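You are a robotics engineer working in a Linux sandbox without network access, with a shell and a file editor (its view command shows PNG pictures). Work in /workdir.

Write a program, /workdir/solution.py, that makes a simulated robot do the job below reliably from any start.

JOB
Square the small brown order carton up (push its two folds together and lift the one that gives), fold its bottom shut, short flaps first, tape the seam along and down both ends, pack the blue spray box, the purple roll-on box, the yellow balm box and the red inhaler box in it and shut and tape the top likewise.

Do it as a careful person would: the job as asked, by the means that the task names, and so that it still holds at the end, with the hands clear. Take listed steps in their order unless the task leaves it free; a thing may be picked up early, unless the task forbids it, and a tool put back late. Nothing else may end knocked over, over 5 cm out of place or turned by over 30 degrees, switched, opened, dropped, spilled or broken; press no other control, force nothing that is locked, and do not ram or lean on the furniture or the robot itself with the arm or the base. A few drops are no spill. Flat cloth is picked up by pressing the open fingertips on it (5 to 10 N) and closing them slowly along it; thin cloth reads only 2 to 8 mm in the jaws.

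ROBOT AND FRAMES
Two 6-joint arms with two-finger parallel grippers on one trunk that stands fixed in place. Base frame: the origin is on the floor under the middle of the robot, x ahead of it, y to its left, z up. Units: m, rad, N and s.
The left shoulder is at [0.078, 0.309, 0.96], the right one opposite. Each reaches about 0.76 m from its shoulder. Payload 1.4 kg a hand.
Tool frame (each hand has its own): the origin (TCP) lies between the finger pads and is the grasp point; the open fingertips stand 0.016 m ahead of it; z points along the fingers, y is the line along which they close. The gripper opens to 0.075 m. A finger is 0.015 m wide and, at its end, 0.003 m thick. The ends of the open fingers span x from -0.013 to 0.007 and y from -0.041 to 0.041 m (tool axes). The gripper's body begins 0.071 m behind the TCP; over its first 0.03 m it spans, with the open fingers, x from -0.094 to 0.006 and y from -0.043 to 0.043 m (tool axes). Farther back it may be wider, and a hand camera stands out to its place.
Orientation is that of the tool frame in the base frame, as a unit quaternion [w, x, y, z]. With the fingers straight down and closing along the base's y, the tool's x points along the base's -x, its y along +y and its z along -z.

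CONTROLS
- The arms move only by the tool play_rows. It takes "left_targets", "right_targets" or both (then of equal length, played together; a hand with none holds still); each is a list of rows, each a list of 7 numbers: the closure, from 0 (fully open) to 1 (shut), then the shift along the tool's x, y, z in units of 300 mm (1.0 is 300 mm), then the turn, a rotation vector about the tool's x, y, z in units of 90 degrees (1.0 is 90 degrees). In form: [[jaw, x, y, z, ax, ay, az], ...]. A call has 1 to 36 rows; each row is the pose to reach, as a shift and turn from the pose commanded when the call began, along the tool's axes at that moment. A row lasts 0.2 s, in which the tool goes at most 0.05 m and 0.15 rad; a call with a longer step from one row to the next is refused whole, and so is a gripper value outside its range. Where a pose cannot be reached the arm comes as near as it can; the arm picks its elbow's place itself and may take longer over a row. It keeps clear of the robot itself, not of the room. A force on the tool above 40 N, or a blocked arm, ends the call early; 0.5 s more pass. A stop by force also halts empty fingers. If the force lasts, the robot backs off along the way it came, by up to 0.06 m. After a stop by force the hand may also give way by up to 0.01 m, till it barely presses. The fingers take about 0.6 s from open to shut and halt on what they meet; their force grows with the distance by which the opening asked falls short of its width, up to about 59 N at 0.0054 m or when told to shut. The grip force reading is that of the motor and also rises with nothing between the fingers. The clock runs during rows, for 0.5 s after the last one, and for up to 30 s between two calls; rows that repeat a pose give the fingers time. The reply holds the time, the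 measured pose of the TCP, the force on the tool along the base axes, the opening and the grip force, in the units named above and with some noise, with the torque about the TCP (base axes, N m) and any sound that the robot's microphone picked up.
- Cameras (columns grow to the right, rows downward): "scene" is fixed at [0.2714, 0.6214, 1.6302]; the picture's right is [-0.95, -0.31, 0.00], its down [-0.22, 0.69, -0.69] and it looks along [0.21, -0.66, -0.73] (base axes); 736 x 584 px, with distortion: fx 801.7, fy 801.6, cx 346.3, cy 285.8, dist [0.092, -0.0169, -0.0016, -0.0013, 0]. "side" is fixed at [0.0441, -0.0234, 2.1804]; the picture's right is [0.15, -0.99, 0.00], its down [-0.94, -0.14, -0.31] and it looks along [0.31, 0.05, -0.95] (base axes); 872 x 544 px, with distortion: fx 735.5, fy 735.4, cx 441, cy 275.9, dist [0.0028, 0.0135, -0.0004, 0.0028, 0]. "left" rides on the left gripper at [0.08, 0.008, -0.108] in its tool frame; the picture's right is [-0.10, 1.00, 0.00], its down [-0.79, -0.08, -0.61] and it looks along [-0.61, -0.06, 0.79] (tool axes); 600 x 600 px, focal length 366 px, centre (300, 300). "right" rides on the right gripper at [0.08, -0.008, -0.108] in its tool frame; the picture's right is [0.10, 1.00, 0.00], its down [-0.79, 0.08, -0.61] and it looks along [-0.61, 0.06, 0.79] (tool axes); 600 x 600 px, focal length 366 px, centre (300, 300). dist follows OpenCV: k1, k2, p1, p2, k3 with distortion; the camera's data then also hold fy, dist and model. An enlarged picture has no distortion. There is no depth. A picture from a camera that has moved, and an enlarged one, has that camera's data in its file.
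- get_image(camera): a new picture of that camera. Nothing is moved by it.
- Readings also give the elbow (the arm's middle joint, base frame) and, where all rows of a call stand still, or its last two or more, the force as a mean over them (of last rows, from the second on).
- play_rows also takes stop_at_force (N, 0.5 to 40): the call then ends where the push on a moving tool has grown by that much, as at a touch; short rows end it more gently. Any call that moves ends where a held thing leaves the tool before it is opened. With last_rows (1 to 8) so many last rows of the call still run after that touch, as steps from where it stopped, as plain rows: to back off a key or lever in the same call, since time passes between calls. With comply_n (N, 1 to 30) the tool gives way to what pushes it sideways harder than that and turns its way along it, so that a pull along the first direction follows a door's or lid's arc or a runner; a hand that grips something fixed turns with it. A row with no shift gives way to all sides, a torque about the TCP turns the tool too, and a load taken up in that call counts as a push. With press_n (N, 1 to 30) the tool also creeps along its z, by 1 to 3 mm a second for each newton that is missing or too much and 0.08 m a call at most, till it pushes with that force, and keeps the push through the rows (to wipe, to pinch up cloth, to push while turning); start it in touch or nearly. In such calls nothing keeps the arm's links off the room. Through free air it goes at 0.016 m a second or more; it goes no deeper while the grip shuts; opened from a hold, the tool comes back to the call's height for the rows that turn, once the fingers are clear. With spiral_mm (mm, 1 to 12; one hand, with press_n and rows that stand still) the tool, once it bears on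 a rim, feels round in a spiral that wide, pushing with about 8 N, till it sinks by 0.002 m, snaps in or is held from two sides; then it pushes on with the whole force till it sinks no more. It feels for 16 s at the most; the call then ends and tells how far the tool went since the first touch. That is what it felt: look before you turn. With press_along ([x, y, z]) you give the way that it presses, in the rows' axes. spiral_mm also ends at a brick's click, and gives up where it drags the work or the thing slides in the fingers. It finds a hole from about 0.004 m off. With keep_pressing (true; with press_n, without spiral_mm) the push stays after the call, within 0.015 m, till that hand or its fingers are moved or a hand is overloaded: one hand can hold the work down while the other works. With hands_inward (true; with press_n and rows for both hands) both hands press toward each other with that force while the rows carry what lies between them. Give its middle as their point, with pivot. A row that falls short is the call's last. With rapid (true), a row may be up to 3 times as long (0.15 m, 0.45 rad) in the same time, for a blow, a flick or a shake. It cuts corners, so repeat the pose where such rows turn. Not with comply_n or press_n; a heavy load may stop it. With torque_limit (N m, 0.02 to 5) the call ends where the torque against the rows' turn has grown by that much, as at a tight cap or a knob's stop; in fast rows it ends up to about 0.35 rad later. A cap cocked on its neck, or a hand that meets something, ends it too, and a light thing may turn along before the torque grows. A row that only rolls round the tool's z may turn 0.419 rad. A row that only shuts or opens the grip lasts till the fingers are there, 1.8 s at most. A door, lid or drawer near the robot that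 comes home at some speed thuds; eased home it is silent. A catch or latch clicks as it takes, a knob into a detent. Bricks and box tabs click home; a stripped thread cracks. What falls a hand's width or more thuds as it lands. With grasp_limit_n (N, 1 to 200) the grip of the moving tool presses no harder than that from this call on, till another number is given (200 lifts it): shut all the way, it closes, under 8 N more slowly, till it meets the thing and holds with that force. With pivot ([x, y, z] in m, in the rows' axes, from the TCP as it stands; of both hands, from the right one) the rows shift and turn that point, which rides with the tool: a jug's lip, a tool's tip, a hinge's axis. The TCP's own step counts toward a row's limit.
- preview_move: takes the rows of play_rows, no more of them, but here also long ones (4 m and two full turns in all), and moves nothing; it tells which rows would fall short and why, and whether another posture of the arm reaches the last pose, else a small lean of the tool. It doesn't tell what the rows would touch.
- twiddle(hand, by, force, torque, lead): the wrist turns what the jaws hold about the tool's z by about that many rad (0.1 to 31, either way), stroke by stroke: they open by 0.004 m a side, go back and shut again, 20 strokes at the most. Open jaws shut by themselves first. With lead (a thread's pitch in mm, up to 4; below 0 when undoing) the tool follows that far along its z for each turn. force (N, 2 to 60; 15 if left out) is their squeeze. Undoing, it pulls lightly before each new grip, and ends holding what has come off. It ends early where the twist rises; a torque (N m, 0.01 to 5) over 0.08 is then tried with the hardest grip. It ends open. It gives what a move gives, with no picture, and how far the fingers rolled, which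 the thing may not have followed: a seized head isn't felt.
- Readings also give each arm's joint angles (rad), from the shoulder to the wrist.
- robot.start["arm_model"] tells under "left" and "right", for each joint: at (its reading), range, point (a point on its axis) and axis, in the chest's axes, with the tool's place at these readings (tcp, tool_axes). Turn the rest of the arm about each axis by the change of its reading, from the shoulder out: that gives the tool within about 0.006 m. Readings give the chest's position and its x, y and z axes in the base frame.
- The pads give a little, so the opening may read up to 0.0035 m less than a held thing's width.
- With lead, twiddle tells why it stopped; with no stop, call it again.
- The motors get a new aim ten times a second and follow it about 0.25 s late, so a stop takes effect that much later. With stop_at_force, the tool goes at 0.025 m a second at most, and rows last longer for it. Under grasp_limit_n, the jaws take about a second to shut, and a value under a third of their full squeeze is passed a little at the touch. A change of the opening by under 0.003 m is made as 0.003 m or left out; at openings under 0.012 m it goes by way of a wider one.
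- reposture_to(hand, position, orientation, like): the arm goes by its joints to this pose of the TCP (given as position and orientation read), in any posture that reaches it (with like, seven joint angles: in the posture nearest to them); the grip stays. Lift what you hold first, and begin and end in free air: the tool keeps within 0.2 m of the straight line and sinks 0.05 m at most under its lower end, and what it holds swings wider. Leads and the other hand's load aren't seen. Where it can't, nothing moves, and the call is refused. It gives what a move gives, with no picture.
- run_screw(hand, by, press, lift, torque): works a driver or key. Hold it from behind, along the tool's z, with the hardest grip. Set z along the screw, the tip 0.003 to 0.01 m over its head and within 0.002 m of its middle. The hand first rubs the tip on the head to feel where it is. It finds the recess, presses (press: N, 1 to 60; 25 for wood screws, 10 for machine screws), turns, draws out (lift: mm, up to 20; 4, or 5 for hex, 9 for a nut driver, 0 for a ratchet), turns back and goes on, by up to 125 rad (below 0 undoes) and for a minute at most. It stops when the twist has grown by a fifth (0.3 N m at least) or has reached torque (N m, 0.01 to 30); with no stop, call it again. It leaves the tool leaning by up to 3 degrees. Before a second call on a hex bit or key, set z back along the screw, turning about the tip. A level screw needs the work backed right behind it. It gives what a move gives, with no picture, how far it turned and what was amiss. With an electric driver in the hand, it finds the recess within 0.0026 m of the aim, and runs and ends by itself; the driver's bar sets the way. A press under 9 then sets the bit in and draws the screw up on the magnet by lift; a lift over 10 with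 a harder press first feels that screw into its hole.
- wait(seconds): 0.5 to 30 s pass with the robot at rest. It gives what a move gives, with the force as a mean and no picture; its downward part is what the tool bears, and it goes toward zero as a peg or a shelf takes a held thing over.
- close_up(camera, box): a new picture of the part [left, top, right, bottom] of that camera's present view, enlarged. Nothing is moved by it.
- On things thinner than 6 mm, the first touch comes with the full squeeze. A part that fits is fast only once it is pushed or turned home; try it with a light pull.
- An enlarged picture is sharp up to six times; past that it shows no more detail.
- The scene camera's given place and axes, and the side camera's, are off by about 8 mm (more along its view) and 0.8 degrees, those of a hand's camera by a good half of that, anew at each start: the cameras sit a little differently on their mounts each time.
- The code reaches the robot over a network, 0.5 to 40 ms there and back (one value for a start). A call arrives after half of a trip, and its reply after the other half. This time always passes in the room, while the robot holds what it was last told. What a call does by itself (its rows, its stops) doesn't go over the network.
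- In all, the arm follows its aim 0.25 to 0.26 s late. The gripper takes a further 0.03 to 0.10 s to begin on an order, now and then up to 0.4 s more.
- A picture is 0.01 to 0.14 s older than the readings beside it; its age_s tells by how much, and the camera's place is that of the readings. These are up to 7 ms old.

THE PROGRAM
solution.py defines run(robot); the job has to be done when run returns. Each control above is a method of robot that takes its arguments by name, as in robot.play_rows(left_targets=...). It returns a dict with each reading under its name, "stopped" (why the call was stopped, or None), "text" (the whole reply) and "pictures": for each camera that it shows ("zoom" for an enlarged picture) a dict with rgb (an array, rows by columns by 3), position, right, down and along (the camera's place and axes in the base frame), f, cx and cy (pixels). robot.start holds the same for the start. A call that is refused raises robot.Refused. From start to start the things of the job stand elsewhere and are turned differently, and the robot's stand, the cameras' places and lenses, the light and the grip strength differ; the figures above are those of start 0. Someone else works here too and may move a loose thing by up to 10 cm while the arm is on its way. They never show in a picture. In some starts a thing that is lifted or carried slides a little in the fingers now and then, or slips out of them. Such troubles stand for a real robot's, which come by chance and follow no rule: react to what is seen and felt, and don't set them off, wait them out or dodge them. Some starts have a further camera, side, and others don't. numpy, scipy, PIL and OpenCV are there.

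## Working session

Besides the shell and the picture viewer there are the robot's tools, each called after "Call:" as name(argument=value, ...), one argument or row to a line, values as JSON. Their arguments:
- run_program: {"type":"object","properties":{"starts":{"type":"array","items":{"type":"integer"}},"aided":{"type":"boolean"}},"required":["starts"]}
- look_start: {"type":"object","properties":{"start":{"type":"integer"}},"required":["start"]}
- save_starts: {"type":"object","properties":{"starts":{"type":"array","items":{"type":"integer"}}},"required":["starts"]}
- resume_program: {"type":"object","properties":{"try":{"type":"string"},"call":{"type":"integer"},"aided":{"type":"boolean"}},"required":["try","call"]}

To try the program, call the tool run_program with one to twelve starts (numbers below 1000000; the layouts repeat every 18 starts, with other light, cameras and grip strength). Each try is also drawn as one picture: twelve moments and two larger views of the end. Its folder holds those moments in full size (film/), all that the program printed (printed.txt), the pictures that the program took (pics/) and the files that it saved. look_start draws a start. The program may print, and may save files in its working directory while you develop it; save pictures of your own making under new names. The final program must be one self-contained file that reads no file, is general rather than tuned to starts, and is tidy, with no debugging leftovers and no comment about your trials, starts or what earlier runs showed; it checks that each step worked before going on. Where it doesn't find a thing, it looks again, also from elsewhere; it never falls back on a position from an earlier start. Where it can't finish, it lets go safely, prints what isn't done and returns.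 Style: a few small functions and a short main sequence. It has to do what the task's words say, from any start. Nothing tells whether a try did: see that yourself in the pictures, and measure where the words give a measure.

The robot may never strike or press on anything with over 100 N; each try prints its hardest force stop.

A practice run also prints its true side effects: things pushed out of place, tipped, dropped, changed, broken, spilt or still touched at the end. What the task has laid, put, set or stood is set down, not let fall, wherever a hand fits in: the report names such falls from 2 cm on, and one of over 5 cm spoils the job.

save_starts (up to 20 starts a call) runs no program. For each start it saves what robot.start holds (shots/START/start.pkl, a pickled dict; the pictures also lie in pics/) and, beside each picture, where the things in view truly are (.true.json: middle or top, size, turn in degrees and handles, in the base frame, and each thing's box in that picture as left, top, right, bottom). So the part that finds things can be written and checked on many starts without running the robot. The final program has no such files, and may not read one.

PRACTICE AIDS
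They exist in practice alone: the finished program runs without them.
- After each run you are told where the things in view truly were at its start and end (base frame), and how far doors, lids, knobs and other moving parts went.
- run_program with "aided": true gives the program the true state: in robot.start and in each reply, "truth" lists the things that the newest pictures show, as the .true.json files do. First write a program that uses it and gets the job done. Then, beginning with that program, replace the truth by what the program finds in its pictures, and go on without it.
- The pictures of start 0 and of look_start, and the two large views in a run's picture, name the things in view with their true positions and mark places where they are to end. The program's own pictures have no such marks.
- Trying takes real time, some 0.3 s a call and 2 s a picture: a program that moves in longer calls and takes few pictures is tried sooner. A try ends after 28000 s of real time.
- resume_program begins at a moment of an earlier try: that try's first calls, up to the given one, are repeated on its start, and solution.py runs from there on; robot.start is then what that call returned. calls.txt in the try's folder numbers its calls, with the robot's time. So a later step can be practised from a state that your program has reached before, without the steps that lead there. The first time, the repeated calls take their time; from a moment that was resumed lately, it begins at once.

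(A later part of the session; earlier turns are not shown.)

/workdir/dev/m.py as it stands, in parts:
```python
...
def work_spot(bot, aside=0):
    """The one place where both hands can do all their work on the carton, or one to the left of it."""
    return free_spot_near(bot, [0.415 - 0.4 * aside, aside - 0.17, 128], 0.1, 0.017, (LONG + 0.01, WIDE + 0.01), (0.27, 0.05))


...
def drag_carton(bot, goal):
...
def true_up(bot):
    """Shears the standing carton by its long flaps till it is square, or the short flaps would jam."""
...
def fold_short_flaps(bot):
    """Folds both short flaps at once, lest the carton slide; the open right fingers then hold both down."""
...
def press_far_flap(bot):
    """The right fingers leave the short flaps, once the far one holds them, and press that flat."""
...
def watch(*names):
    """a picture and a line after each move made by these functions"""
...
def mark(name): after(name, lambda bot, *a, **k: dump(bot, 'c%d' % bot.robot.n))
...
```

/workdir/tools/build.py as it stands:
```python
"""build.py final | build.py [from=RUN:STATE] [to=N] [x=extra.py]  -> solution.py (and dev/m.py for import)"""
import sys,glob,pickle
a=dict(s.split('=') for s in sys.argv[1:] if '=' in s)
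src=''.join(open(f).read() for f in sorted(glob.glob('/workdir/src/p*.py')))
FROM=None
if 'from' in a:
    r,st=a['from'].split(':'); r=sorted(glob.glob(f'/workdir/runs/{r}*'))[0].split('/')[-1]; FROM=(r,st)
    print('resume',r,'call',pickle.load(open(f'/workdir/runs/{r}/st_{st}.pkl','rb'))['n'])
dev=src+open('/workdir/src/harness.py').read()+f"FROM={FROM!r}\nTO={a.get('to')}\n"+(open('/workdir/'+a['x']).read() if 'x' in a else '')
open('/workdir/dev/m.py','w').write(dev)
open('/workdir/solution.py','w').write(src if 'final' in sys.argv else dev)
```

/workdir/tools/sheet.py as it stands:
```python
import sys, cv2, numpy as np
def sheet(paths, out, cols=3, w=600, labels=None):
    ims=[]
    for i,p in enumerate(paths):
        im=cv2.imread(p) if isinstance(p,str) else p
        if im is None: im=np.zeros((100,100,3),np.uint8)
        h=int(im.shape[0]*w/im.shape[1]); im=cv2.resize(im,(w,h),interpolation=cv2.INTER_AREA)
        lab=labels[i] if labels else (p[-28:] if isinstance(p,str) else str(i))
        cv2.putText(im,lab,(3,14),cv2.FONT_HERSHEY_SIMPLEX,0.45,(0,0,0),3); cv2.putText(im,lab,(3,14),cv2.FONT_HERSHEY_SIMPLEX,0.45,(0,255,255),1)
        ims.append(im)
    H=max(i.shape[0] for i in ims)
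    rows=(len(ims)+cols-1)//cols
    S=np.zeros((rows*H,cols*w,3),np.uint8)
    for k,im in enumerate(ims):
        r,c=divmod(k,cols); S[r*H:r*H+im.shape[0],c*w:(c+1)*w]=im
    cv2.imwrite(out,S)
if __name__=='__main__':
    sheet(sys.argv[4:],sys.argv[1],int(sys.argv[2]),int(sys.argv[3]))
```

Call:
run_program(
  starts=[0,2,5,8,13,16],
  aided=true,
)

```text
start 0: the program ran to its end; ended at 903 s after 589 calls; force stops 0; side effects: order carton back bottom is still touched; picture: runs/103_start0/film.png
truly, at the start (base frame, m): small brown order carton middle [0.51, -0.21, 0.742], turned -100.0 degrees; blue spray box middle [0.511, 0.221, 0.781], turned 3.0 degrees; small brown order carton inside top [0.464, -0.201, 0.818], turned -100.0 degrees; purple roll-on box middle [0.575, 0.15, 0.781], turned -5.0 degrees; yellow balm box middle [0.497, 0.081, 0.781], turned 6.0 degrees; red inhaler box middle [0.504, -0.012, 0.757], turned 0.0 degrees; small brown order carton front bottom flap middle [0.42, -0.194, 0.742], turned to 0.0 degrees (shut 90.0, open 0.0); small brown order carton left bottom flap middle [0.428, -0.169, 0.748], turned to 0.0 degrees (shut 90.0, open 0.0); small brown order carton back bottom flap middle [0.393, -0.341, 0.751], turned to 0.0 degrees (shut 90.0, open 0.0); small brown order carton left wall middle [0.514, -0.185, 0.748], turned to 2.0 degrees (shut 90.0, open 0.0); small brown order carton back wall middle [0.483, -0.357, 0.751], turned to 178.0 degrees (shut 90.0, open 0.0); small brown order carton left top flap middle [0.601, -0.201, 0.748], turned to 0.0 degrees (shut 90.0, open 0.0); small brown order carton front top flap middle [0.6, -0.226, 0.742], turned to 0.0 degrees (shut 90.0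, open 0.0); small brown order carton back top flap middle [0.573, -0.374, 0.751], turned to 0.0 degrees (shut 90.0, open 0.0)
truly, at the end (base frame, m): small brown order carton middle [0.411, -0.242, 0.869], turned -49.0 degrees; blue spray box middle [0.72, -0.236, 0.781], turned 0.0 degrees; small brown order carton inside top [0.469, -0.192, 0.916], turned -49.0 degrees; purple roll-on box middle [0.719, -0.307, 0.781], turned 0.0 degrees; yellow balm box middle [0.72, -0.378, 0.781], turned 0.0 degrees; red inhaler box middle [0.72, -0.449, 0.781], turned -180.0 degrees; small brown order carton front bottom flap middle [0.409, -0.244, 0.96], turned to -3.9 degrees (shut 90.0, open 0.0); small brown order carton left bottom flap middle [0.428, -0.147, 0.925], turned to 80.5 degrees (shut 90.0, open 0.0); small brown order carton back bottom flap middle [0.517, -0.16, 0.955], turned to 30.6 degrees (shut 90.0, open 0.0); small brown order carton left wall middle [0.405, -0.117, 0.869], turned to 87.4 degrees (shut 90.0, open 0.0); small brown order carton right bottom flap middle [0.514, -0.242, 0.919], turned to 88.3 degrees (shut 90.0, open 0.0); small brown order carton back wall middle [0.531, -0.147, 0.869], turned to 92.6 degrees (shut 90.0, open 0.0); small brown order carton right wall middle [0.538, -0.272, 0.869], turned to 87.4 degrees (shut 90.0, open 0.0); small brown order carton left top flap middle [0.405, -0.117, 0.782], turned to 0.0 degrees (shut 90.0, open 0.0); small brown order carton back top flap middle [0.532, -0.147, 0.778], turned to -0.2 degrees (shut 90.0, open 0.0); small brown order carton front top flap middle [0.411, -0.242, 0.778], turned to 0.4 degrees (shut 90.0, open 0.0)
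truly, parts that move: small brown order carton front bottom flap turns from 90 (shut) to 0 (open) degrees: 0 at the start, -16.7 to 0.4 on the way, -3.9 at the end; small brown order carton left bottom flap turns from 90 (shut) to 0 (open) degrees: 0 at the start, 0 to 109.3 on the way, 80.5 at the end; small brown order carton back bottom flap turns from 90 (shut) to 0 (open) degrees: 0 at the start, -1.9 to 63.1 on the way, 30.6 at the end; small brown order carton left wall turns from 90 (shut) to 0 (open) degrees: 2 at the start, 2 to 135 on the way, 87.4 at the end; small brown order carton back wall turns from 90 (shut) to 0 (open) degrees: 178 at the start, 45 to 178 on the way, 92.6 at the end; small brown order carton left top flap turns from 90 (shut) to 0 (open) degrees: 0 at the start, 0 to 0 on the way, 0 at the end; small brown order carton front top flap turns from 90 (shut) to 0 (open) degrees: 0 at the start, -0.5 to 4.7 on the way, 0.4 at the end; small brown order carton back top flap turns from 90 (shut) to 0 (open) degrees: 0 at the start, -0.3 to 0.4 on the way, -0.2 at the end
ox left blue [0.452 0.081 0.482]  18s
  202 carry_box right blue [ 0.717 -0.236  0.023]  23s
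  223 slide_box left red [ 0.43  -0.009 84.945] flat 17s
  248 tumble red [ 0.493 -0.014 82.502]  21s
  273 carry_box left red [  0.451  -0.013 179.177]  22s
  298 carry_box right red [ 0.715 -0.449  0.454]  22s
  blue[-3 -0 0]   purple[-3 0 -0]   yellow[-3 -0 0]   red[-5 0 0]   leaflet[-3 -3 -0]   gun[-2 -1 0] 
== 4 stand the boxes aside: call 298 t=463 real 187 cpu 16
  377 lying: fold 2.1 (true None) err [-5.  1.  0.] at [  0.477  -0.259 -92.757]
  432 lying: fold 20.8 (true 20.7) err [-5. -1.  0.] at [  0.492  -0.215 -97.811]
  463 lying: fold 92.6 (true 92.7) err [-5. -0.  0.] at [  0.508  -0.131 -98.96 ]
== 5 square the carton: call 463 t=724 real 151 cpu 23
  469 lying: fold 92.7 (true 92.7) err [-5. -0.  0.] at [  0.507  -0.131 -98.912]
  484 carton [  0.474  -0.164 128.307] fold 88 [-1.  0. -1.  0.] err [-6. -0.  0.]  90 lw88 rw88 q 0.72 [144, 100, 223]
== 6 stand it up: call 484 t=762 real 24 cpu 3
  490 carton [  0.473  -0.164 128.31 ] fold 88 [-1. -0. -0. -0.] err [-6. -0.  0.]  90 lw88 rw88 q 0.67 [49, 90, 143, 218]
  511 carton [  0.468  -0.173 128.085] fold 89 [-1. 95. -0. 94.] err [-5. -0.  0.]  90 ftf5 lbf95 lw89 rbf95 rw89 q 0.67 [101, 110, 85]
   NOTE 529 ['stopped in row 4 (left hand): the held thing left the tool; the commanded pose is now the measured one']
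!! call 531 shut_and_tape:2335 fold_flaps:2117 press_far_flap:2082 press:397 send:485 take:495
Trouble: a move ended early: stopped in row 4 (left hand): the held thing left the tool; the commanded pose is now the measured one
  547 found carton [  0.413  -0.17  123.687]  fold 87 [33. 55. -4. 50.] T [0.354, -0.21, 0.869] yaw -56.0 tilt 90 fbf-4 rbf88
  562 carton [  0.414  -0.17  123.624] fold 87 [33. 64. -4. 62.] err [-6. -0. -0.]  90 bbf34 fbf-4 lbf82 lw87 rbf88 rw87 q 0.78 [94, 137, 203]
  577 carton [  0.481  -0.166 128.117] fold 87 [33. 71. -4. 73.] err [-6. -1.  0.]  90 bbf33 fbf-4 lbf81 lw87 rbf88 rw87 q 0.69 [78, 102, 206]
!! call 583 shut_and_tape:2335 fold_flaps:2115 true_up:1977 approach:1871 track_carton:1862
Trouble: the carton is not as it should be
   NOTE 587 ['right hand out of reach, approached as far as the arm can: row 4 (row 4: the arm would meet the other arm; short by 0.017 m and 0.035 rad)']
!! call 588 free_hands:2490 withdraw:2481 send:485 take:495
Trouble: a move ended early: out of reach
FAILED at call 588 run:2610 Trouble('gave up')
== state fail call 588 t=903

start 2: the program ran to its end; ended at 989 s after 664 calls; force stops 1, the hardest at 40 N; side effects: order carton back bottom is still touched; picture: runs/103_start2/film.png
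truly, at the start (base frame, m): small brown order carton middle [0.425, -0.182, 0.742], turned -71.0 degrees; blue spray box middle [0.386, 0.195, 0.757], turned 170.0 degrees; small brown order carton inside top [0.38, -0.197, 0.818], turned -71.0 degrees; purple roll-on box middle [0.464, -0.002, 0.757], turned -177.0 degrees; yellow balm box middle [0.469, 0.087, 0.757], turned -176.0 degrees; red inhaler box middle [0.302, 0.03, 0.757], turned 37.0 degrees; small brown order carton left bottom flap middle [0.334, -0.186, 0.748], turned to 0.0 degrees (shut 90.0, open 0.0); small brown order carton front bottom flap middle [0.338, -0.211, 0.742], turned to 0.0 degrees (shut 90.0, open 0.0); small brown order carton left wall middle [0.417, -0.158, 0.748], turned to 2.0 degrees (shut 90.0, open 0.0); small brown order carton left top flap middle [0.499, -0.13, 0.748], turned to 0.0 degrees (shut 90.0, open 0.0); small brown order carton front top flap middle [0.511, -0.152, 0.742], turned to 0.0 degrees (shut 90.0, open 0.0); small brown order carton back bottom flap middle [0.387, -0.353, 0.751], turned to 0.0 degrees (shut 90.0, open 0.0); carton leaflet middle [0.644, 0.065, 0.873], turned -90.0 degrees; small brown order carton back wall middle [0.473, -0.323, 0.751], turned to 178.0 degrees (shut 90.0, open 0.0); small brown order carton right bottom flap middle [0.399, -0.376, 0.744], turned to -0.0 degrees (shut 90.0, open 0.0); small brown order carton right wall middle [0.481, -0.347, 0.744], turned to 2.0 degrees (shut 90.0, open 0.0)
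truly, at the end (base frame, m): 
truly, parts that move: small brown order carton left bottom flap turns from 90 (shut) to 0 (open) degrees: 0 at the start, 0 to 0 on the way, 0 at the end; small brown order carton front bottom flap turns from 90 (shut) to 0 (open) degrees: 0 at the start, 0 to 0.1 on the way, 0.1 at the end; small brown order carton left wall turns from 90 (shut) to 0 (open) degrees: 2 at the start, 2 to 2 on the way, 2 at the end; small brown order carton left top flap turns from 90 (shut) to 0 (open) degrees: 0 at the start, 0 to 0 on the way, 0 at the end; small brown order carton front top flap turns from 90 (shut) to 0 (open) degrees: 0 at the start, 0 to 0.1 on the way, 0.1 at the end; small brown order carton back bottom flap turns from 90 (shut) to 0 (open) degrees: 0 at the start, 0 to 0 on the way, 0 at the end; small brown order carton back wall turns from 90 (shut) to 0 (open) degrees: 178 at the start, 178 to 178 on the way, 178 at the end; small brown order carton right bottom flap turns from 90 (shut) to 0 (open) degrees: -0 at the start, -0 to -0 on the way, 0 at the end
ue[9 -4 -0]   purple[13 -3 -0]   yellow[9 -3 -0]   red[12 1 0]   leaflet[10 -2 -0]   gun[11 -2 -0] 
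== 4 stand the boxes aside: call 337 t=514 real 234 cpu 28
  410 lying: fold 21.3 (true 2.0) err [ 58.  90. -13.] at [   0.38    -0.206 -100.842]
  441 lying: fold 92.5 (true 2.0) err [ 60.  93. -12.] at [   0.395   -0.131 -100.445]
== 5 square the carton: call 441 t=672 real 95 cpu 7
  446 lying: fold 92.3 (true 2.0) err [ 59.  93. -12.] at [   0.395   -0.131 -100.424]
  461 carton [  0.412  -0.164 128.365] fold 88 [ 0.  1. -2. -1.] False  None  q 0.66 [88, 198, 265]
== 6 stand it up: call 461 t=702 real 20 cpu 3
  467 carton [  0.412  -0.164 128.547] fold 88 [-0.  0. -1. -0.] False  None  q 0.69 [49, 90, 136, 163]
  488 carton [  0.404  -0.168 127.276] fold 92 [ 2. 95. -5. 98.] False  None  q 0.59 [78, 91, 125]
   NOTE 507 ['stopped in row 2 (right hand): the force on the tool passed its limit at 40 N (the readings are from after the stop); the commanded pose is now the me']
!! call 509 shut_and_tape:2335 fold_flaps:2118 press_near_flap:2096 roll_long_flap:2043 approach:1870 travel:418 send:485 take:495
Trouble: a move ended early: stopped in row 2 (right hand): the force on the tool passed its limit at 40 N (the readings are from after the stop); the commanded pose is now the measured one
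  525 found carton [  0.338  -0.173 121.439]  fold 91 [34. 87. 85. 87.] T None yaw None tilt None 
  527 gun at [ 0.457 -0.574 10.509] err [ 8. -3.  1.]
  547 carton [  0.338  -0.173 121.578] fold 91 [34. 87. 94. 84.] False  None  q 0.74 [115, 211, 167]
!! call 566 shut_and_tape:2335 fold_flaps:2118 press_near_flap:2101 approach:1871 track_carton:1862
Trouble: the carton is not as it should be
  581 found carton [ 0.38  -0.029 81.16 ]  fold 93 [30. 72. -1. 64.] T None yaw None tilt None 
  583 gun at [ 0.457 -0.574 10.445] err [ 8. -3.  0.]
  604 carton [ 0.38  -0.029 81.116] fold 93 [31. 86. -1. 67.] False  None  q 0.78 [37, 208, 212]
  619 carton [  0.418  -0.169 128.461] fold 92 [30. 85. -2. 68.] False  None  q 0.73 [105, 204, 167]
  625 carton [  0.419  -0.169 128.463] fold 92 [31. 83. -2. 69.] False  None  q 0.74 [140, 96, 125, 116]
  644 carton [  0.411  -0.165 126.102] fold 91 [31. 95. -2. 99.] False  None  q 0.73 [50, 164, 121]
!! call 664 shut_and_tape:2335 fold_flaps:2118 press_near_flap:2096 roll_long_flap:2043 approach:1871 track_carton:1862
Trouble: the carton is not as it should be
FAILED at call 664 run:2610 Trouble('gave up')
== state fail call 664 t=989

start 5: the program ran to its end; ended at 1250 s after 881 calls; force stops 2, the hardest at 40 N; side effects: order carton is still touched; order carton front bottom is still touched; order gun is still touched; order carton back bottom is still touched; picture: runs/103_start5/film.png
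truly, at the start (base frame, m): small brown order carton middle [0.41, -0.115, 0.742], turned -90.0 degrees; blue spray box middle [0.401, 0.316, 0.757], turned -85.0 degrees; small brown order carton inside top [0.363, -0.115, 0.818], turned -90.0 degrees; purple roll-on box middle [0.379, 0.197, 0.781], turned 0.0 degrees; yellow balm box middle [0.437, 0.1, 0.757], turned 107.0 degrees; red inhaler box middle [0.293, 0.035, 0.757], turned 3.0 degrees; small brown order carton left bottom flap middle [0.323, -0.09, 0.748], turned to 0.0 degrees (shut 90.0, open 0.0); small brown order carton front bottom flap middle [0.319, -0.115, 0.742], turned to 0.0 degrees (shut 90.0, open 0.0); small brown order carton left wall middle [0.41, -0.09, 0.748], turned to 2.0 degrees (shut 90.0, open 0.0); small brown order carton back bottom flap middle [0.319, -0.265, 0.751], turned to 0.0 degrees (shut 90.0, open 0.0); small brown order carton back wall middle [0.41, -0.265, 0.751], turned to 178.0 degrees (shut 90.0, open 0.0); small brown order carton right bottom flap middle [0.323, -0.29, 0.744], turned to -0.0 degrees (shut 90.0, open 0.0); small brown order carton left top flap middle [0.497, -0.09, 0.748], turned to 0.0 degrees (shut 90.0, open 0.0); small brown order carton right wall middle [0.41, -0.29, 0.744], turned to 2.0 degrees (shut 90.0, open 0.0); small brown order carton front top flap middle [0.501, -0.115, 0.742], turned to 0.0 degrees (shut 90.0, open 0.0); small brown order carton back top flap middle [0.501, -0.265, 0.751], turned to 0.0 degrees (shut 90.0, open 0.0)
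truly, at the end (base frame, m): 
truly, parts that move: small brown order carton left bottom flap turns from 90 (shut) to 0 (open) degrees: 0 at the start, 0 to 0 on the way, 0 at the end; small brown order carton front bottom flap turns from 90 (shut) to 0 (open) degrees: 0 at the start, 0 to 0.1 on the way, 0.1 at the end; small brown order carton left wall turns from 90 (shut) to 0 (open) degrees: 2 at the start, 2 to 2 on the way, 2 at the end; small brown order carton back bottom flap turns from 90 (shut) to 0 (open) degrees: 0 at the start, 0 to 0 on the way, 0 at the end; small brown order carton back wall turns from 90 (shut) to 0 (open) degrees: 178 at the start, 178 to 178 on the way, 178 at the end; small brown order carton right bottom flap turns from 90 (shut) to 0 (open) degrees: -0 at the start, -0 to -0 on the way, 0 at the end; small brown order carton left top flap turns from 90 (shut) to 0 (open) degrees: 0 at the start, 0 to 0 on the way, 0 at the end; small brown order carton right wall turns from 90 (shut) to 0 (open) degrees: 2 at the start, 2 to 2 on the way, 2 at the end
379   -0.127 -103.437]
  620 carton [  0.405  -0.16  128.161] fold 84 [-0.  0. -0. -1.] err [73. 92. 40.]  0  q 0.71 [91, 229, 184]
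== 6 stand it up: call 620 t=905 real 19 cpu 3
  625 carton [  0.405  -0.16  128.093] fold 84 [-0.  0. -0. -1.] err [73. 92. 40.]  0  q 0.71 [89, 227, 178]
  640 carton [  0.417  -0.168 127.847] fold 83 [-0.  0. -0. -1.] err [85. 84. 40.]  0  q 0.70 [184, 232, 189]
  646 carton [  0.417  -0.168 127.844] fold 83 [ 0. -0. -0. -1.] err [85. 84. 40.]  0  q 0.75 [85, 117, 206, 167]
  659 carton [  0.424  -0.175 128.015] fold 91 [-0. -0. -1. -0.] err [92. 77. 40.]  0  q 0.79 [107, 120, 206, 171]
  665 carton [  0.424  -0.176 127.9  ] fold 91 [ 0.  0. -1. -0.] err [92. 76. 40.]  0  q 0.77 [49, 117, 147, 127]
  686 carton [  0.419  -0.18  124.61 ] fold 93 [  3.  95. -10.  97.] err [87. 72. 37.]  0  q 0.59 [123, 82, 194]
   NOTE 702 ["left hand out of reach, approached as far as the arm can: row 1 (row 1: the arm can't take that pose from this posture; short by 0.0 m and 0.07 rad)"]
!! call 709 shut_and_tape:2335 fold_flaps:2118 press_near_flap:2096 roll_long_flap:2043 approach:1871 track_carton:1862
Trouble: the carton is not as it should be
  724 found carton [  0.368  -0.204 119.449]  fold 91 [33. 85.  1. 87.] T [0.334, -0.177, 0.742] yaw -92.0 tilt 0 
  730 gun at [ 0.449 -0.52  11.104] err [0. 1. 1.]
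  742 carton [  0.368  -0.204 119.45 ] fold 91 [34. 82.  1. 88.] err [36. 48. 31.]  0  q 0.83 [130, 269, 91]
!! call 762 shut_and_tape:2335 fold_flaps:2118 press_near_flap:2096 roll_long_flap:2043 approach:1871 track_carton:1862
Trouble: the carton is not as it should be
  777 found carton [  0.286  -0.116 131.704]  fold 92 [33. 84. -2. 87.] T [0.334, -0.177, 0.742] yaw -92.0 tilt 0 
  783 gun at [ 0.447 -0.52  10.961] err [-2.  1.  1.]
  795 carton [  0.286  -0.116 131.835] fold 92 [32. 82. -2. 87.] err [-46. 136.  44.]  0  q 0.78 [162, 227, 122]
  813 carton [  0.277  -0.13  130.209] fold 93 [92. 66. -4. 87.] err [-55. 122.  42.]  0  q 0.58 [52, 99, 71]
  817 carton [  0.277  -0.131 130.79 ] fold 93 [98. 73. -2. 87.] err [-55. 121.  43.]  0  q 0.63 [98, 86, 68]
== state c836 call 836 t=1196
  840 gun at [ 0.45  -0.519 11.732] err [1. 2. 2.]
  859 gun at [ 0.377 -0.539 45.226] err [-72. -18.  35.]
  867 gun at [ 0.377 -0.54  45.553] err [-72. -19.  36.]
!! call 881 shut_and_tape:2337 lay_tape:2276 track_carton:1862
Trouble: the carton is not as it should be
FAILED at call 881 run:2610 Trouble('gave up')
== state fail call 881 t=1250

start 8: the program ran to its end; ended at 1156 s after 794 calls; force stops 0; side effects: order carton front bottom is still touched; order gun is still touched; picture: runs/103_start8/film.png
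truly, at the start (base frame, m): small brown order carton middle [0.291, -0.22, 0.742], turned -118.0 degrees; blue spray box middle [0.626, 0.125, 0.757], turned -161.0 degrees; small brown order carton inside top [0.249, -0.198, 0.818], turned -118.0 degrees; purple roll-on box middle [0.493, 0.074, 0.757], turned 119.0 degrees; yellow balm box middle [0.438, -0.086, 0.757], turned 140.0 degrees; red inhaler box middle [0.578, -0.117, 0.757], turned 53.0 degrees; small brown order carton left wall middle [0.303, -0.198, 0.748], turned to 2.0 degrees (shut 90.0, open 0.0); small brown order carton left top flap middle [0.38, -0.239, 0.748], turned to 0.0 degrees (shut 90.0, open 0.0); small brown order carton front top flap middle [0.371, -0.263, 0.742], turned to 0.0 degrees (shut 90.0, open 0.0); small brown order carton left bottom flap middle [0.225, -0.157, 0.748], turned to 0.0 degrees (shut 90.0, open 0.0); small brown order carton front bottom flap middle [0.21, -0.177, 0.742], turned to 0.0 degrees (shut 90.0, open 0.0); small brown order carton back wall middle [0.22, -0.352, 0.751], turned to 178.0 degrees (shut 90.0, open 0.0); small brown order carton back top flap middle [0.301, -0.395, 0.751], turned to 0.0 degrees (shut 90.0, open 0.0); small brown order carton back bottom flap middle [0.14, -0.309, 0.751], turned to 0.0 degrees (shut 90.0, open 0.0); carton leaflet middle [0.678, -0.233, 0.873], turned -135.0 degrees; red tape gun middle [0.09, -0.545, 0.769], turned -35.0 degrees
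truly, at the end (base frame, m): 
truly, parts that move: small brown order carton left wall turns from 90 (shut) to 0 (open) degrees: 2 at the start, 2 to 2 on the way, 2 at the end; small brown order carton left top flap turns from 90 (shut) to 0 (open) degrees: 0 at the start, 0 to 0 on the way, 0 at the end; small brown order carton front top flap turns from 90 (shut) to 0 (open) degrees: 0 at the start, 0 to 0.1 on the way, 0.1 at the end; small brown order carton left bottom flap turns from 90 (shut) to 0 (open) degrees: 0 at the start, 0 to 0 on the way, 0 at the end; small brown order carton front bottom flap turns from 90 (shut) to 0 (open) degrees: 0 at the start, 0 to 0.1 on the way, 0.1 at the end; small brown order carton back wall turns from 90 (shut) to 0 (open) degrees: 178 at the start, 178 to 178 on the way, 178 at the end; small brown order carton back top flap turns from 90 (shut) to 0 (open) degrees: 0 at the start, 0 to 0 on the way, 0 at the end; small brown order carton back bottom flap turns from 90 (shut) to 0 (open) degrees: 0 at the start, 0 to 0 on the way, 0 at the end
 
  465 gun at [  0.081  -0.546 -34.295] err [-9. -1.  1.]
  506 lying: fold 21.4 (true 2.0) err [129. 120.  28.] at [   0.347   -0.163 -108.351]
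  535 lying: fold 92.8 (true 2.0) err [137. 128.  27.] at [   0.378   -0.085 -108.672]
== 5 square the carton: call 535 t=796 real 153 cpu 23
  540 lying: fold 92.7 (true 2.0) err [137. 129.  27.] at [   0.378   -0.085 -108.633]
  555 carton [  0.393  -0.141 128.028] fold 83 [-3. -1. -0. -1.] err [206. 128.  84.]  0  q 0.73 [111, 99, 167]
== 6 stand it up: call 555 t=828 real 19 cpu 3
  561 carton [  0.392  -0.141 128.086] fold 83 [-3. -1. -0. -1.] err [206. 129.  84.]  0  q 0.66 [115, 119, 116, 83]
  573 carton [  0.399  -0.149 128.63 ] fold 91 [-4. -1.  0. -2.] err [213. 121.  85.]  0  q 0.63 [118, 110, 121, 75]
  579 carton [  0.399  -0.15  128.598] fold 91 [-3. -1. -0. -0.] err [212. 120.  85.]  0  q 0.66 [49, 93, 210, 235]
!! call 600 shut_and_tape:2335 fold_flaps:2117 press_far_flap:2071 roll_long_flap:2043 approach:1871 track_carton:1862
Trouble: the carton is not as it should be
  615 found carton [  0.387  -0.153 128.14 ]  fold 91 [22. 71. -1. 84.] T [0.24, -0.217, 0.742] yaw -136.0 tilt 0 
  621 gun at [  0.081  -0.546 -34.391] err [-9. -1.  1.]
  635 carton [  0.386  -0.154 127.518] fold 92 [-3. 67. -0. 81.] err [200. 116.  84.]  0  q 0.69 [103, 77, 148, 198]
  654 carton [  0.38   -0.149 126.382] fold 90 [-3. 94. -0. 93.] err [193. 120.  82.]  0  q 0.69 [102, 89, 112]
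!! call 676 shut_and_tape:2335 fold_flaps:2118 press_near_flap:2096 roll_long_flap:2043 approach:1871 track_carton:1862
Trouble: the carton is not as it should be
  691 found carton [  0.271  -0.17  121.024]  fold 91 [34. 85. -1. 84.] T [0.24, -0.217, 0.742] yaw -136.0 tilt 0 
  697 gun at [  0.081  -0.546 -34.524] err [-9. -1.  0.]
  709 carton [  0.27   -0.17  121.281] fold 91 [34. 86. -2. 82.] err [84. 99. 77.]  0  q 0.73 [145, 148, 159]
  730 carton [  0.264  -0.186 117.121] fold 92 [90. 68. -2. 79.] err [78. 83. 73.]  0  q 0.59 [78, 112, 112]
  734 carton [  0.265  -0.186 117.198] fold 93 [94. 71. -2. 79.] err [78. 83. 73.]  0  q 0.62 [97, 112, 110]
== state c753 call 753 t=1102
  757 gun at [  0.082  -0.546 -34.683] err [-8. -1.  0.]
  777 gun at [  0.055  -0.552 -14.152] err [-35.  -7.  21.]
  781 gun at [  0.055  -0.551 -14.236] err [-35.  -6.  21.]
!! call 794 shut_and_tape:2337 lay_tape:2276 track_carton:1862
Trouble: the carton is not as it should be
FAILED at call 794 run:2610 Trouble('gave up')
== state fail call 794 t=1156

start 13: the program ran to its end; ended at 795 s after 506 calls; force stops 0; side effects: order carton is still touched; picture: runs/103_start13/film.png
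truly, at the start (base frame, m): small brown order carton middle [0.476, -0.276, 0.742], turned -102.0 degrees; blue spray box middle [0.47, 0.125, 0.781], turned -7.0 degrees; small brown order carton inside top [0.43, -0.266, 0.818], turned -102.0 degrees; purple roll-on box middle [0.536, 0.041, 0.757], turned 177.0 degrees; yellow balm box middle [0.475, -0.021, 0.781], turned 0.0 degrees; red inhaler box middle [0.509, -0.097, 0.757], turned -5.0 degrees; small brown order carton left bottom flap middle [0.395, -0.234, 0.748], turned to 0.0 degrees (shut 90.0, open 0.0); small brown order carton front bottom flap middle [0.386, -0.257, 0.742], turned to 0.0 degrees (shut 90.0, open 0.0); small brown order carton left wall middle [0.481, -0.251, 0.748], turned to 2.0 degrees (shut 90.0, open 0.0); small brown order carton back bottom flap middle [0.356, -0.404, 0.751], turned to 0.0 degrees (shut 90.0, open 0.0); small brown order carton right bottom flap middle [0.354, -0.43, 0.744], turned to -0.0 degrees (shut 90.0, open 0.0); small brown order carton back wall middle [0.445, -0.423, 0.751], turned to 178.0 degrees (shut 90.0, open 0.0); small brown order carton right wall middle [0.44, -0.448, 0.744], turned to 2.0 degrees (shut 90.0, open 0.0); small brown order carton left top flap middle [0.566, -0.269, 0.748], turned to 0.0 degrees (shut 90.0, open 0.0); small brown order carton front top flap middle [0.565, -0.295, 0.742], turned to 0.0 degrees (shut 90.0, open 0.0); small brown order carton back top flap middle [0.535, -0.441, 0.751], turned to 0.0 degrees (shut 90.0, open 0.0)
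truly, at the end (base frame, m): small brown order carton middle [0.229, -0.213, 0.836], turned -61.0 degrees; blue spray box middle [0.667, -0.409, 0.781], turned -1.0 degrees; small brown order carton inside top [0.269, -0.171, 0.906], turned -61.0 degrees; purple roll-on box middle [0.671, -0.549, 0.781], turned -179.0 degrees; yellow balm box middle [0.667, -0.478, 0.781], turned 0.0 degrees; red inhaler box middle [0.666, -0.337, 0.781], turned 180.0 degrees; small brown order carton front bottom flap middle [0.19, -0.212, 0.919], turned to -1.1 degrees (shut 90.0, open 0.0); small brown order carton right bottom flap middle [0.301, -0.227, 0.925], turned to 88.3 degrees (shut 90.0, open 0.0); small brown order carton right wall middle [0.339, -0.261, 0.888], turned to 87.5 degrees (shut 90.0, open 0.0); small brown order carton right top flap middle [0.375, -0.263, 0.808], turned to 0.0 degrees (shut 90.0, open 0.0); small brown order carton back bottom flap middle [0.299, -0.146, 0.961], turned to 33.4 degrees (shut 90.0, open 0.0)
truly, parts that move: small brown order carton left bottom flap turns from 90 (shut) to 0 (open) degrees: 0 at the start, 0 to 109.5 on the way, 81.5 at the end; small brown order carton front bottom flap turns from 90 (shut) to 0 (open) degrees: 0 at the start, -14.8 to 0.4 on the way, -1.1 at the end; small brown order carton left wall turns from 90 (shut) to 0 (open) degrees: 2 at the start, 2 to 135 on the way, 87.5 at the end; small brown order carton back bottom flap turns from 90 (shut) to 0 (open) degrees: 0 at the start, -2 to 63.3 on the way, 33.4 at the end; small brown order carton right bottom flap turns from 90 (shut) to 0 (open) degrees: -0 at the start, -0 to 97.7 on the way, 88.3 at the end; small brown order carton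 back wall turns from 90 (shut) to 0 (open) degrees: 178 at the start, 45 to 178 on the way, 92.5 at the end; small brown order carton right wall turns from 90 (shut) to 0 (open) degrees: 2 at the start, 2 to 135 on the way, 87.5 at the end; small brown order carton left top flap turns from 90 (shut) to 0 (open) degrees: 0 at the start, 0 to 0 on the way, -0 at the end
  carton err [5.634 0.012 0.172]
  fixed ['scene', 'side'] offs [-0.4 -0.4  0.1 -3.2 -1.6 -0.5] [-0.2  0.2 -0.3 -2.  -0.4  3.8]
== 1 get its bearings: call 41 t=78 real 51 cpu 7
  table [ 0.328 -0.312  0.   ] [0.525 0.99 ]
  blue[6 3 0]   purple[6 4 -0]   yellow[5 2 -0]   red[5 2 0]   leaflet[3 -1 0]   gun[6 -2 0] 
== 2 find the things: call 58 t=119 real 104 cpu 27
  carton err [ 2.429  0.579 -0.19 ]
  fixed ['scene', 'side'] offs [-0.2 -0.4  0.3 -3.2 -1.2 -0.7] [-0.2  0.2 -0.3 -2.  -0.4  3.8]
== 3 slide the carton aside: call 78 t=164 real 21 cpu 2
  103 carry_box right yellow [ 0.671 -0.481  0.031]  24s
  127 carry_box right blue [ 0.671 -0.411 -0.654]  26s
  148 slide_box left red [  0.374  -0.019 -87.813] flat 17s
  173 tumble red [ 0.43  -0.017 91.733]  20s
  197 carry_box right red [ 0.671 -0.338 -0.458]  22s
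  218 slide_box left purple [  0.378   0.026 -28.478] flat 19s
  243 tumble purple [  0.404   0.072 154.579]  24s
  268 carry_box left purple [  0.407  -0.02  179.961]  19s
  301 carry_box right purple [ 0.677 -0.552  0.689]  31s
  blue[4 -2 0]   purple[6 -3 -0]   yellow[4 -3 0]   red[5 -1 -0]   leaflet[3 -1 0]   gun[6 -2 0] 
== 4 stand the boxes aside: call 301 t=463 real 204 cpu 27
  352 lying: fold 21.8 (true 22.1) err [4. 0. 0.] at [   0.452   -0.211 -102.711]
  383 lying: fold 92.5 (true 92.7) err [ 5.  0. -0.] at [   0.468   -0.133 -102.248]
== 5 square the carton: call 383 t=603 real 87 cpu 5
  389 lying: fold 93.3 (true 92.7) err [ 4. -0. -0.] at [   0.468   -0.133 -102.09 ]
  404 carton [  0.428  -0.164 128.484] fold 88 [-1. -0.  0. -0.] err [5. 1. 0.]  90 lw88 rw88 q 0.71 [113, 161, 205]
== 6 stand it up: call 404 t=638 real 21 cpu 3
  410 carton [  0.428  -0.164 128.213] fold 88 [-1. -0.  0. -0.] err [5. 0. 0.]  90 lw88 rw88 q 0.67 [46, 87, 147, 187]
  431 carton [  0.418  -0.17  127.778] fold 90 [-1. 95. -0. 96.] err [ 5.  0. -0.]  90 ftf4 lbf97 lw90 rbf97 rw90 q 0.73 [90, 127, 167]
!! call 453 shut_and_tape:2335 fold_flaps:2118 press_near_flap:2096 roll_long_flap:2043 approach:1871 track_carton:1862
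Trouble: the carton is not as it should be
!! call 480 take_stock:2501 find_carton:1856
Trouble: the carton is not clearly seen
!! call 506 take_stock:2501 find_carton:1856
Trouble: the carton is not clearly seen
FAILED at call 506 run:2610 Trouble('gave up')
== state fail call 506 t=795

start 16: the program ran to its end; ended at 691 s after 448 calls; force stops 0; side effects: none; picture: runs/103_start16/film.png
truly, at the start (base frame, m): small brown order carton middle [0.402, -0.193, 0.742], turned -59.0 degrees; blue spray box middle [0.403, 0.229, 0.757], turned 178.0 degrees; small brown order carton inside top [0.362, -0.217, 0.818], turned -59.0 degrees; purple roll-on box middle [0.448, 0.133, 0.781], turned 2.0 degrees; yellow balm box middle [0.383, 0.072, 0.781], turned 5.0 degrees; red inhaler box middle [0.389, -0.009, 0.781], turned -2.0 degrees; small brown order carton left bottom flap middle [0.314, -0.216, 0.748], turned to 0.0 degrees (shut 90.0, open 0.0); small brown order carton front bottom flap middle [0.324, -0.24, 0.742], turned to 0.0 degrees (shut 90.0, open 0.0); small brown order carton left wall middle [0.389, -0.172, 0.748], turned to 2.0 degrees (shut 90.0, open 0.0); small brown order carton back bottom flap middle [0.4, -0.369, 0.751], turned to 0.0 degrees (shut 90.0, open 0.0); small brown order carton left top flap middle [0.465, -0.127, 0.748], turned to 0.0 degrees (shut 90.0, open 0.0); small brown order carton back wall middle [0.479, -0.322, 0.751], turned to 178.0 degrees (shut 90.0, open 0.0); small brown order carton front top flap middle [0.481, -0.147, 0.742], turned to 0.0 degrees (shut 90.0, open 0.0); small brown order carton right bottom flap middle [0.416, -0.388, 0.744], turned to -0.0 degrees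 (shut 90.0, open 0.0); small brown order carton back top flap middle [0.557, -0.276, 0.751], turned to 0.0 degrees (shut 90.0, open 0.0); brown gift tray middle [0.55, 0.45, 0.755], turned -90.0 degrees
truly, at the end (base frame, m): small brown order carton middle [0.277, -0.218, 0.869], turned -58.0 degrees; blue spray box middle [0.667, -0.448, 0.781], turned 0.0 degrees; small brown order carton inside top [0.342, -0.177, 0.916], turned -58.0 degrees; purple roll-on box middle [0.641, -0.233, 0.781], turned 1.0 degrees; yellow balm box middle [0.64, -0.307, 0.781], turned 0.0 degrees; red inhaler box middle [0.642, -0.376, 0.781], turned -1.0 degrees; small brown order carton front bottom flap middle [0.274, -0.219, 0.96], turned to -5.1 degrees (shut 90.0, open 0.0); small brown order carton right bottom flap middle [0.377, -0.232, 0.92], turned to 86.7 degrees (shut 90.0, open 0.0); small brown order carton right wall middle [0.396, -0.265, 0.869], turned to 88.9 degrees (shut 90.0, open 0.0); small brown order carton front top flap middle [0.278, -0.217, 0.778], turned to 1.7 degrees (shut 90.0, open 0.0); red tape gun middle [0.499, -0.571, 0.769], turned 10.0 degrees; small brown order carton right top flap middle [0.396, -0.265, 0.782], turned to -0.0 degrees (shut 90.0, open 0.0)
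truly, parts that move: small brown order carton left bottom flap turns from 90 (shut) to 0 (open) degrees: 0 at the start, 0 to 109 on the way, 83.6 at the end; small brown order carton front bottom flap turns from 90 (shut) to 0 (open) degrees: 0 at the start, -17 to 0.5 on the way, -5.1 at the end; small brown order carton left wall turns from 90 (shut) to 0 (open) degrees: 2 at the start, 2 to 135 on the way, 88.9 at the end; small brown order carton back bottom flap turns from 90 (shut) to 0 (open) degrees: 0 at the start, -2.1 to 63.7 on the way, 34 at the end; small brown order carton left top flap turns from 90 (shut) to 0 (open) degrees: 0 at the start, 0 to 0 on the way, 0 at the end; small brown order carton back wall turns from 90 (shut) to 0 (open) degrees: 178 at the start, 45 to 178 on the way, 91.1 at the end; small brown order carton front top flap turns from 90 (shut) to 0 (open) degrees: 0 at the start, -1.6 to 4.1 on the way, 1.7 at the end; small brown order carton right bottom flap turns from 90 (shut) to 0 (open) degrees: -0 at the start, -0 to 96.7 on the way, 86.7 at the end
.3  2.8 -0.2  1.3]
== 1 get its bearings: call 41 t=76 real 49 cpu 7
  table [ 0.273 -0.205  0.   ] [0.52  0.985]
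  blue[-2 5 -0]   purple[-2 4 0]   yellow[-2 5 0]   red[-1 4 0]   gun[-1 3 0]   leaflet[-1 4 -0] 
== 2 find the things: call 58 t=121 real 104 cpu 27
  carton err [-2.583  3.634 -0.126]
  fixed ['scene', 'side'] offs [ 0.3  0.5 -0.  -0.5  0.8 -2.3] [ 0.  -0.1  0.3  2.8 -0.2  1.3]
== 3 slide the carton aside: call 78 t=167 real 21 cpu 2
   NOTE 99 ["right hand out of reach, approached as far as the arm can: row 1 (row 1: the arm can't take that pose from this posture; short by 0.0 m and 0.052 rad)"]
  104 carry_box right red [ 0.642 -0.373 -0.868]  22s
  129 carry_box right yellow [ 0.64  -0.303 -0.083]  18s
  154 carry_box right purple [ 0.641 -0.229  0.536]  21s
  175 slide_box left blue [  0.387  -0.021 -88.306] flat 18s
  200 tumble blue [  0.32   -0.023 -88.327]  21s
  224 carry_box right blue [  0.667  -0.445 179.587]  21s
  blue[-0 3 -0]   purple[0 4 -0]   yellow[0 4 -0]   red[0 3 0]   gun[-1 3 0]   leaflet[-1 4 -0] 
== 4 stand the boxes aside: call 224 t=347 real 123 cpu 10
  279 lying: fold 20.7 (true 20.8) err [-2.  3.  0.] at [   0.394   -0.207 -101.995]
  308 lying: fold 93.0 (true 92.7) err [-1.  3.  0.] at [   0.41    -0.132 -101.71 ]
== 5 square the carton: call 308 t=486 real 82 cpu 6
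  313 lying: fold 92.9 (true 92.7) err [-2.  4.  0.] at [   0.409   -0.132 -101.521]
  326 carton [  0.412  -0.167 128.415] fold 84 [-1. -0. -0. -1.] err [-0.  4.  0.]  90 lw84 rw84 q 0.74 [101, 90, 237]
== 6 stand it up: call 326 t=516 real 21 cpu 3
  332 carton [  0.412  -0.167 128.376] fold 84 [-0. -0. -0. -0.] err [-1.  4.  0.]  90 lw84 rw84 q 0.66 [99, 166, 173, 93]
  346 carton [  0.419  -0.174 128.988] fold 92 [-1. -0. -0. -0.] err [-0.  4. -0.]  90 lw92 rw92 q 0.64 [109, 130, 170, 93]
  352 carton [  0.418  -0.174 128.826] fold 92 [-1. -0. -1. -0.] err [-1.  4. -0.]  90 lw92 rw92 q 0.75 [48, 104, 178, 220]
  373 carton [  0.413  -0.179 128.414] fold 91 [  2. 100.  -8.  93.] err [2. 6. 0.]  89 ftf4 lbf97 lw91 rbf97 rw91 q 0.64 [81, 171, 75]
!! call 395 shut_and_tape:2335 fold_flaps:2118 press_near_flap:2096 roll_long_flap:2043 approach:1871 track_carton:1862
Trouble: the carton is not as it should be
!! call 422 take_stock:2501 find_carton:1856
Trouble: the carton is not clearly seen
!! call 448 take_stock:2501 find_carton:1856
Trouble: the carton is not clearly seen
FAILED at call 448 run:2610 Trouble('gave up')
== state fail call 448 t=691
```

```bash
cd /workdir
grep -h "tumble" runs/103_start*/printed.txt | grep -v slide_box | cut -c1-70 | awk '{printf "%s; ", $0}'; cat > x/c.py <<'EOF'
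watch('press_far_flap','slip_off','roll_long_flap'); mark('fold_short_flaps')
def extra(bot):
    drag_carton(bot, work_spot(bot)); true_up(bot); fold_short_flaps(bot); press_far_flap(bot)
EOF
python3 tools/build.py from=103_start16:6 to=6 x=x/c.py
```

```text
  248 tumble red [ 0.493 -0.014 82.502]  21s;   173 tumble red [ 0.43  -0.017 91.733]  20s;   243 tumble purple [  0.404   0.072 154.579]  24s;   200 tumble blue [  0.32   -0.023 -88.327]  21s;   104 tumble red [  0.277   0.077 216.109]  21s;   175 tumble purple [  0.34   -0.05  -50.038]  23s;   244 tumble yellow [ 0.454 -0.022 64.294]  22s;   314 tumble blue [ 0.45  -0.006 92.883]  20s;   127 tumble yellow [  0.481   0.121 106.9  ]  19s;   221 tumble red [  0.321   0.026 270.39 ]  19s;   290 tumble blue [  0.332   0.024 -91.773]  17s; !! call 126 store_boxes:1620 tumble:1430 play:1376 squeeze:1367 send:4;   205 tumble purple [  0.427   0.046 -67.068]  23s;   271 tumble red [ 0.451 -0.022 92.887]  18s;   338 tumble blue [ 0.46  -0.016 89.121]  20s; resume 103_start16 call 326
```

Call:
resume_program(
  try="103_start16",
  call=326,
  aided=true,
)

```text
start 16: the program ran to its end; ended at 599 s after 74 calls; force stops 0; side effects: order carton back is still touched; order carton back bottom is still touched; picture: runs/104_start16/film.png
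truly, at the start (base frame, m): small brown order carton middle [0.402, -0.193, 0.742], turned -59.0 degrees; blue spray box middle [0.403, 0.229, 0.757], turned 178.0 degrees; small brown order carton inside top [0.362, -0.217, 0.818], turned -59.0 degrees; purple roll-on box middle [0.448, 0.133, 0.781], turned 2.0 degrees; yellow balm box middle [0.383, 0.072, 0.781], turned 5.0 degrees; red inhaler box middle [0.389, -0.009, 0.781], turned -2.0 degrees; small brown order carton left bottom flap middle [0.314, -0.216, 0.748], turned to 0.0 degrees (shut 90.0, open 0.0); small brown order carton front bottom flap middle [0.324, -0.24, 0.742], turned to 0.0 degrees (shut 90.0, open 0.0); small brown order carton left wall middle [0.389, -0.172, 0.748], turned to 2.0 degrees (shut 90.0, open 0.0); small brown order carton back bottom flap middle [0.4, -0.369, 0.751], turned to 0.0 degrees (shut 90.0, open 0.0); small brown order carton left top flap middle [0.465, -0.127, 0.748], turned to 0.0 degrees (shut 90.0, open 0.0); small brown order carton back wall middle [0.479, -0.322, 0.751], turned to 178.0 degrees (shut 90.0, open 0.0); small brown order carton front top flap middle [0.481, -0.147, 0.742], turned to 0.0 degrees (shut 90.0, open 0.0); small brown order carton right bottom flap middle [0.416, -0.388, 0.744], turned to -0.0 degrees (shut 90.0, open 0.0); small brown order carton back top flap middle [0.557, -0.276, 0.751], turned to 0.0 degrees (shut 90.0, open 0.0); brown gift tray middle [0.55, 0.45, 0.755], turned -90.0 degrees
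truly, at the end (base frame, m): small brown order carton middle [0.296, -0.225, 0.869], turned -55.0 degrees; blue spray box middle [0.667, -0.448, 0.781], turned 0.0 degrees; small brown order carton inside top [0.359, -0.181, 0.916], turned -55.0 degrees; purple roll-on box middle [0.641, -0.233, 0.781], turned 1.0 degrees; yellow balm box middle [0.64, -0.307, 0.781], turned 0.0 degrees; red inhaler box middle [0.642, -0.376, 0.781], turned -1.0 degrees; small brown order carton left bottom flap middle [0.322, -0.129, 0.921], turned to 86.2 degrees (shut 90.0, open 0.0); small brown order carton right bottom flap middle [0.396, -0.233, 0.92], turned to 87.3 degrees (shut 90.0, open 0.0); small brown order carton back bottom flap middle [0.399, -0.154, 0.948], turned to 48.0 degrees (shut 90.0, open 0.0); small brown order carton left wall middle [0.3, -0.098, 0.869], turned to 89.3 degrees (shut 90.0, open 0.0); small brown order carton right wall middle [0.418, -0.264, 0.869], turned to 89.3 degrees (shut 90.0, open 0.0); small brown order carton back wall middle [0.422, -0.137, 0.869], turned to 90.7 degrees (shut 90.0, open 0.0); small brown order carton front bottom flap middle [0.294, -0.226, 0.96], turned to -3.5 degrees (shut 90.0, open 0.0); small brown order carton right top flap middle [0.418, -0.264, 0.781], turned to -0.0 degrees (shut 90.0, open 0.0); small brown order carton left top flap middle [0.3, -0.098, 0.782], turned to 0.0 degrees (shut 90.0, open 0.0); small brown order carton back top flap middle [0.423, -0.137, 0.778], turned to -0.8 degrees (shut 90.0, open 0.0)
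truly, parts that move: small brown order carton left bottom flap turns from 90 (shut) to 0 (open) degrees: 0 at the start, 0 to 107.9 on the way, 86.2 at the end; small brown order carton front bottom flap turns from 90 (shut) to 0 (open) degrees: 0 at the start, -16.2 to 0.5 on the way, -3.5 at the end; small brown order carton left wall turns from 90 (shut) to 0 (open) degrees: 2 at the start, 2 to 135 on the way, 89.3 at the end; small brown order carton back bottom flap turns from 90 (shut) to 0 (open) degrees: 0 at the start, -2.1 to 63.4 on the way, 48 at the end; small brown order carton left top flap turns from 90 (shut) to 0 (open) degrees: 0 at the start, 0 to 0 on the way, 0 at the end; small brown order carton back wall turns from 90 (shut) to 0 (open) degrees: 178 at the start, 45 to 178 on the way, 90.7 at the end; small brown order carton front top flap turns from 90 (shut) to 0 (open) degrees: 0 at the start, -1.6 to 4.2 on the way, -1.6 at the end; small brown order carton right bottom flap turns from 90 (shut) to 0 (open) degrees: -0 at the start, -0 to 95.7 on the way, 87.3 at the end
  332 carton [  0.412  -0.167 128.414] fold 84 [-0. -0.  0. -0.] err [-1.  4.  0.]  90 lw84 rw84 q 0.64 [101, 105, 173, 93]
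  346 carton [  0.417  -0.176 128.955] fold 92 [-1. -0. -0. -0.] err [-1.  4. -0.]  90 lw92 rw92 q 0.66 [104, 162, 169, 108]
  352 carton [  0.417  -0.176 128.903] fold 92 [-1. -0. -0. -0.] err [-1.  4. -0.]  90 lw92 rw92 q 0.76 [52, 105, 176, 230]
== state c367 call 367 t=569
  371 carton [  0.413  -0.18  128.785] fold 90 [ 3. 95. -9. 93.] err [2. 6. 1.]  88 ftf4 lbf96 lw91 rbf96 rw91 q 0.59 [56, 172, 66]
373 roll_long_fl_2045 l[3 4 -8] r[-3 -1 0] c[-3 6 -1] 88 ftf4 lbf96 lw91 rbf96 rw91
378 roll_long_fl_2047 l[1 -1 5] r[-2 -1 1] c[-3 6 -1] 88 ftf4 lbf96 lw91 rbf95 rw91
381 roll_long_fl_2050 l[-1 3 3] r[-1 0 0] c[-2 5 -1] 90 ftf3 lbf95 lw90 rbf94 rw90
383 roll_long_fl_2051 l[-2 8 8] r[0 3 1] c[-4 7 -1] 88 bbf62 fbf-14 lbf95 lw89 rbf95 rw89
385 press_far_fl_2074 l[-2 8 10] r[3 6 0] c[-4 7 -1] 87 bbf62 fbf-15 lbf87 lw89 rbf88 rw89
387 press_far_fl_2075 l[-2 8 10] r[3 7 1] c[-4 7 -1] 87 bbf62 fbf-15 lbf87 lw89 rbf88 rw89
392 press_far_fl_2079 l[-2 9 7] r[-5 -9 1] c[-4 9 -1] 88 bbf63 fbf-16 lbf88 lw89 rbf88 rw89
394 slip_off_2059 l[-2 9 8] r[-5 -9 1] c[-4 9 -1] 88 bbf63 fbf-16 lbf88 lw89 rbf88 rw89
   NOTE 395 ["left hand out of reach, approached as far as the arm can: row 1 (row 1: the arm can't take that pose from this posture; short by 0.0 m and 0.07 rad)"]
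398 slip_off_2061 l[-3 5 5] r[2  2 -12] c[32 41 -3] 90 bbf48 fbf-4 lbf86 lw89 rbf87 rw89
400 press_far_fl_2082 r[2 1 -3] c[33 43 -4] 90 bbf48 fbf-4 lbf86 lw89 rbf87 rw89
```

```bash
cd /workdir && python3 tools/sheet.py v/a.png 3 520 runs/104_start16/my_0{383,387,392,394,398,400}*.jpg; grep -B1 -A6 "call 126" runs/103_start8/printed.txt | cut -c1-220
```

```text
   NOTE 124 ['stopped in row 6 (left hand): the arm was blocked (hand on something outside); the commanded pose is now the measured one']
!! call 126 store_boxes:1620 tumble:1430 play:1376 squeeze:1367 send:485 take:495
Trouble: a move ended early: stopped in row 6 (left hand): the arm was blocked (hand on something outside); the commanded pose is now the measured one
  143 found carton [   0.176   -0.27  -135.346] lying fold 2 [0. 0. 0. 0.] T [0.24, -0.217, 0.742] yaw -136.0 tilt 0 
  149 gun at [  0.081  -0.546 -34.476] err [-9. -1.  1.]
  180 carry_box right yellow [  0.302  -0.589 -44.596]  23s
  205 tumble purple [  0.427   0.046 -67.068]  23s
  227 carry_box right purple [  0.354  -0.542 -45.628]  25s
```

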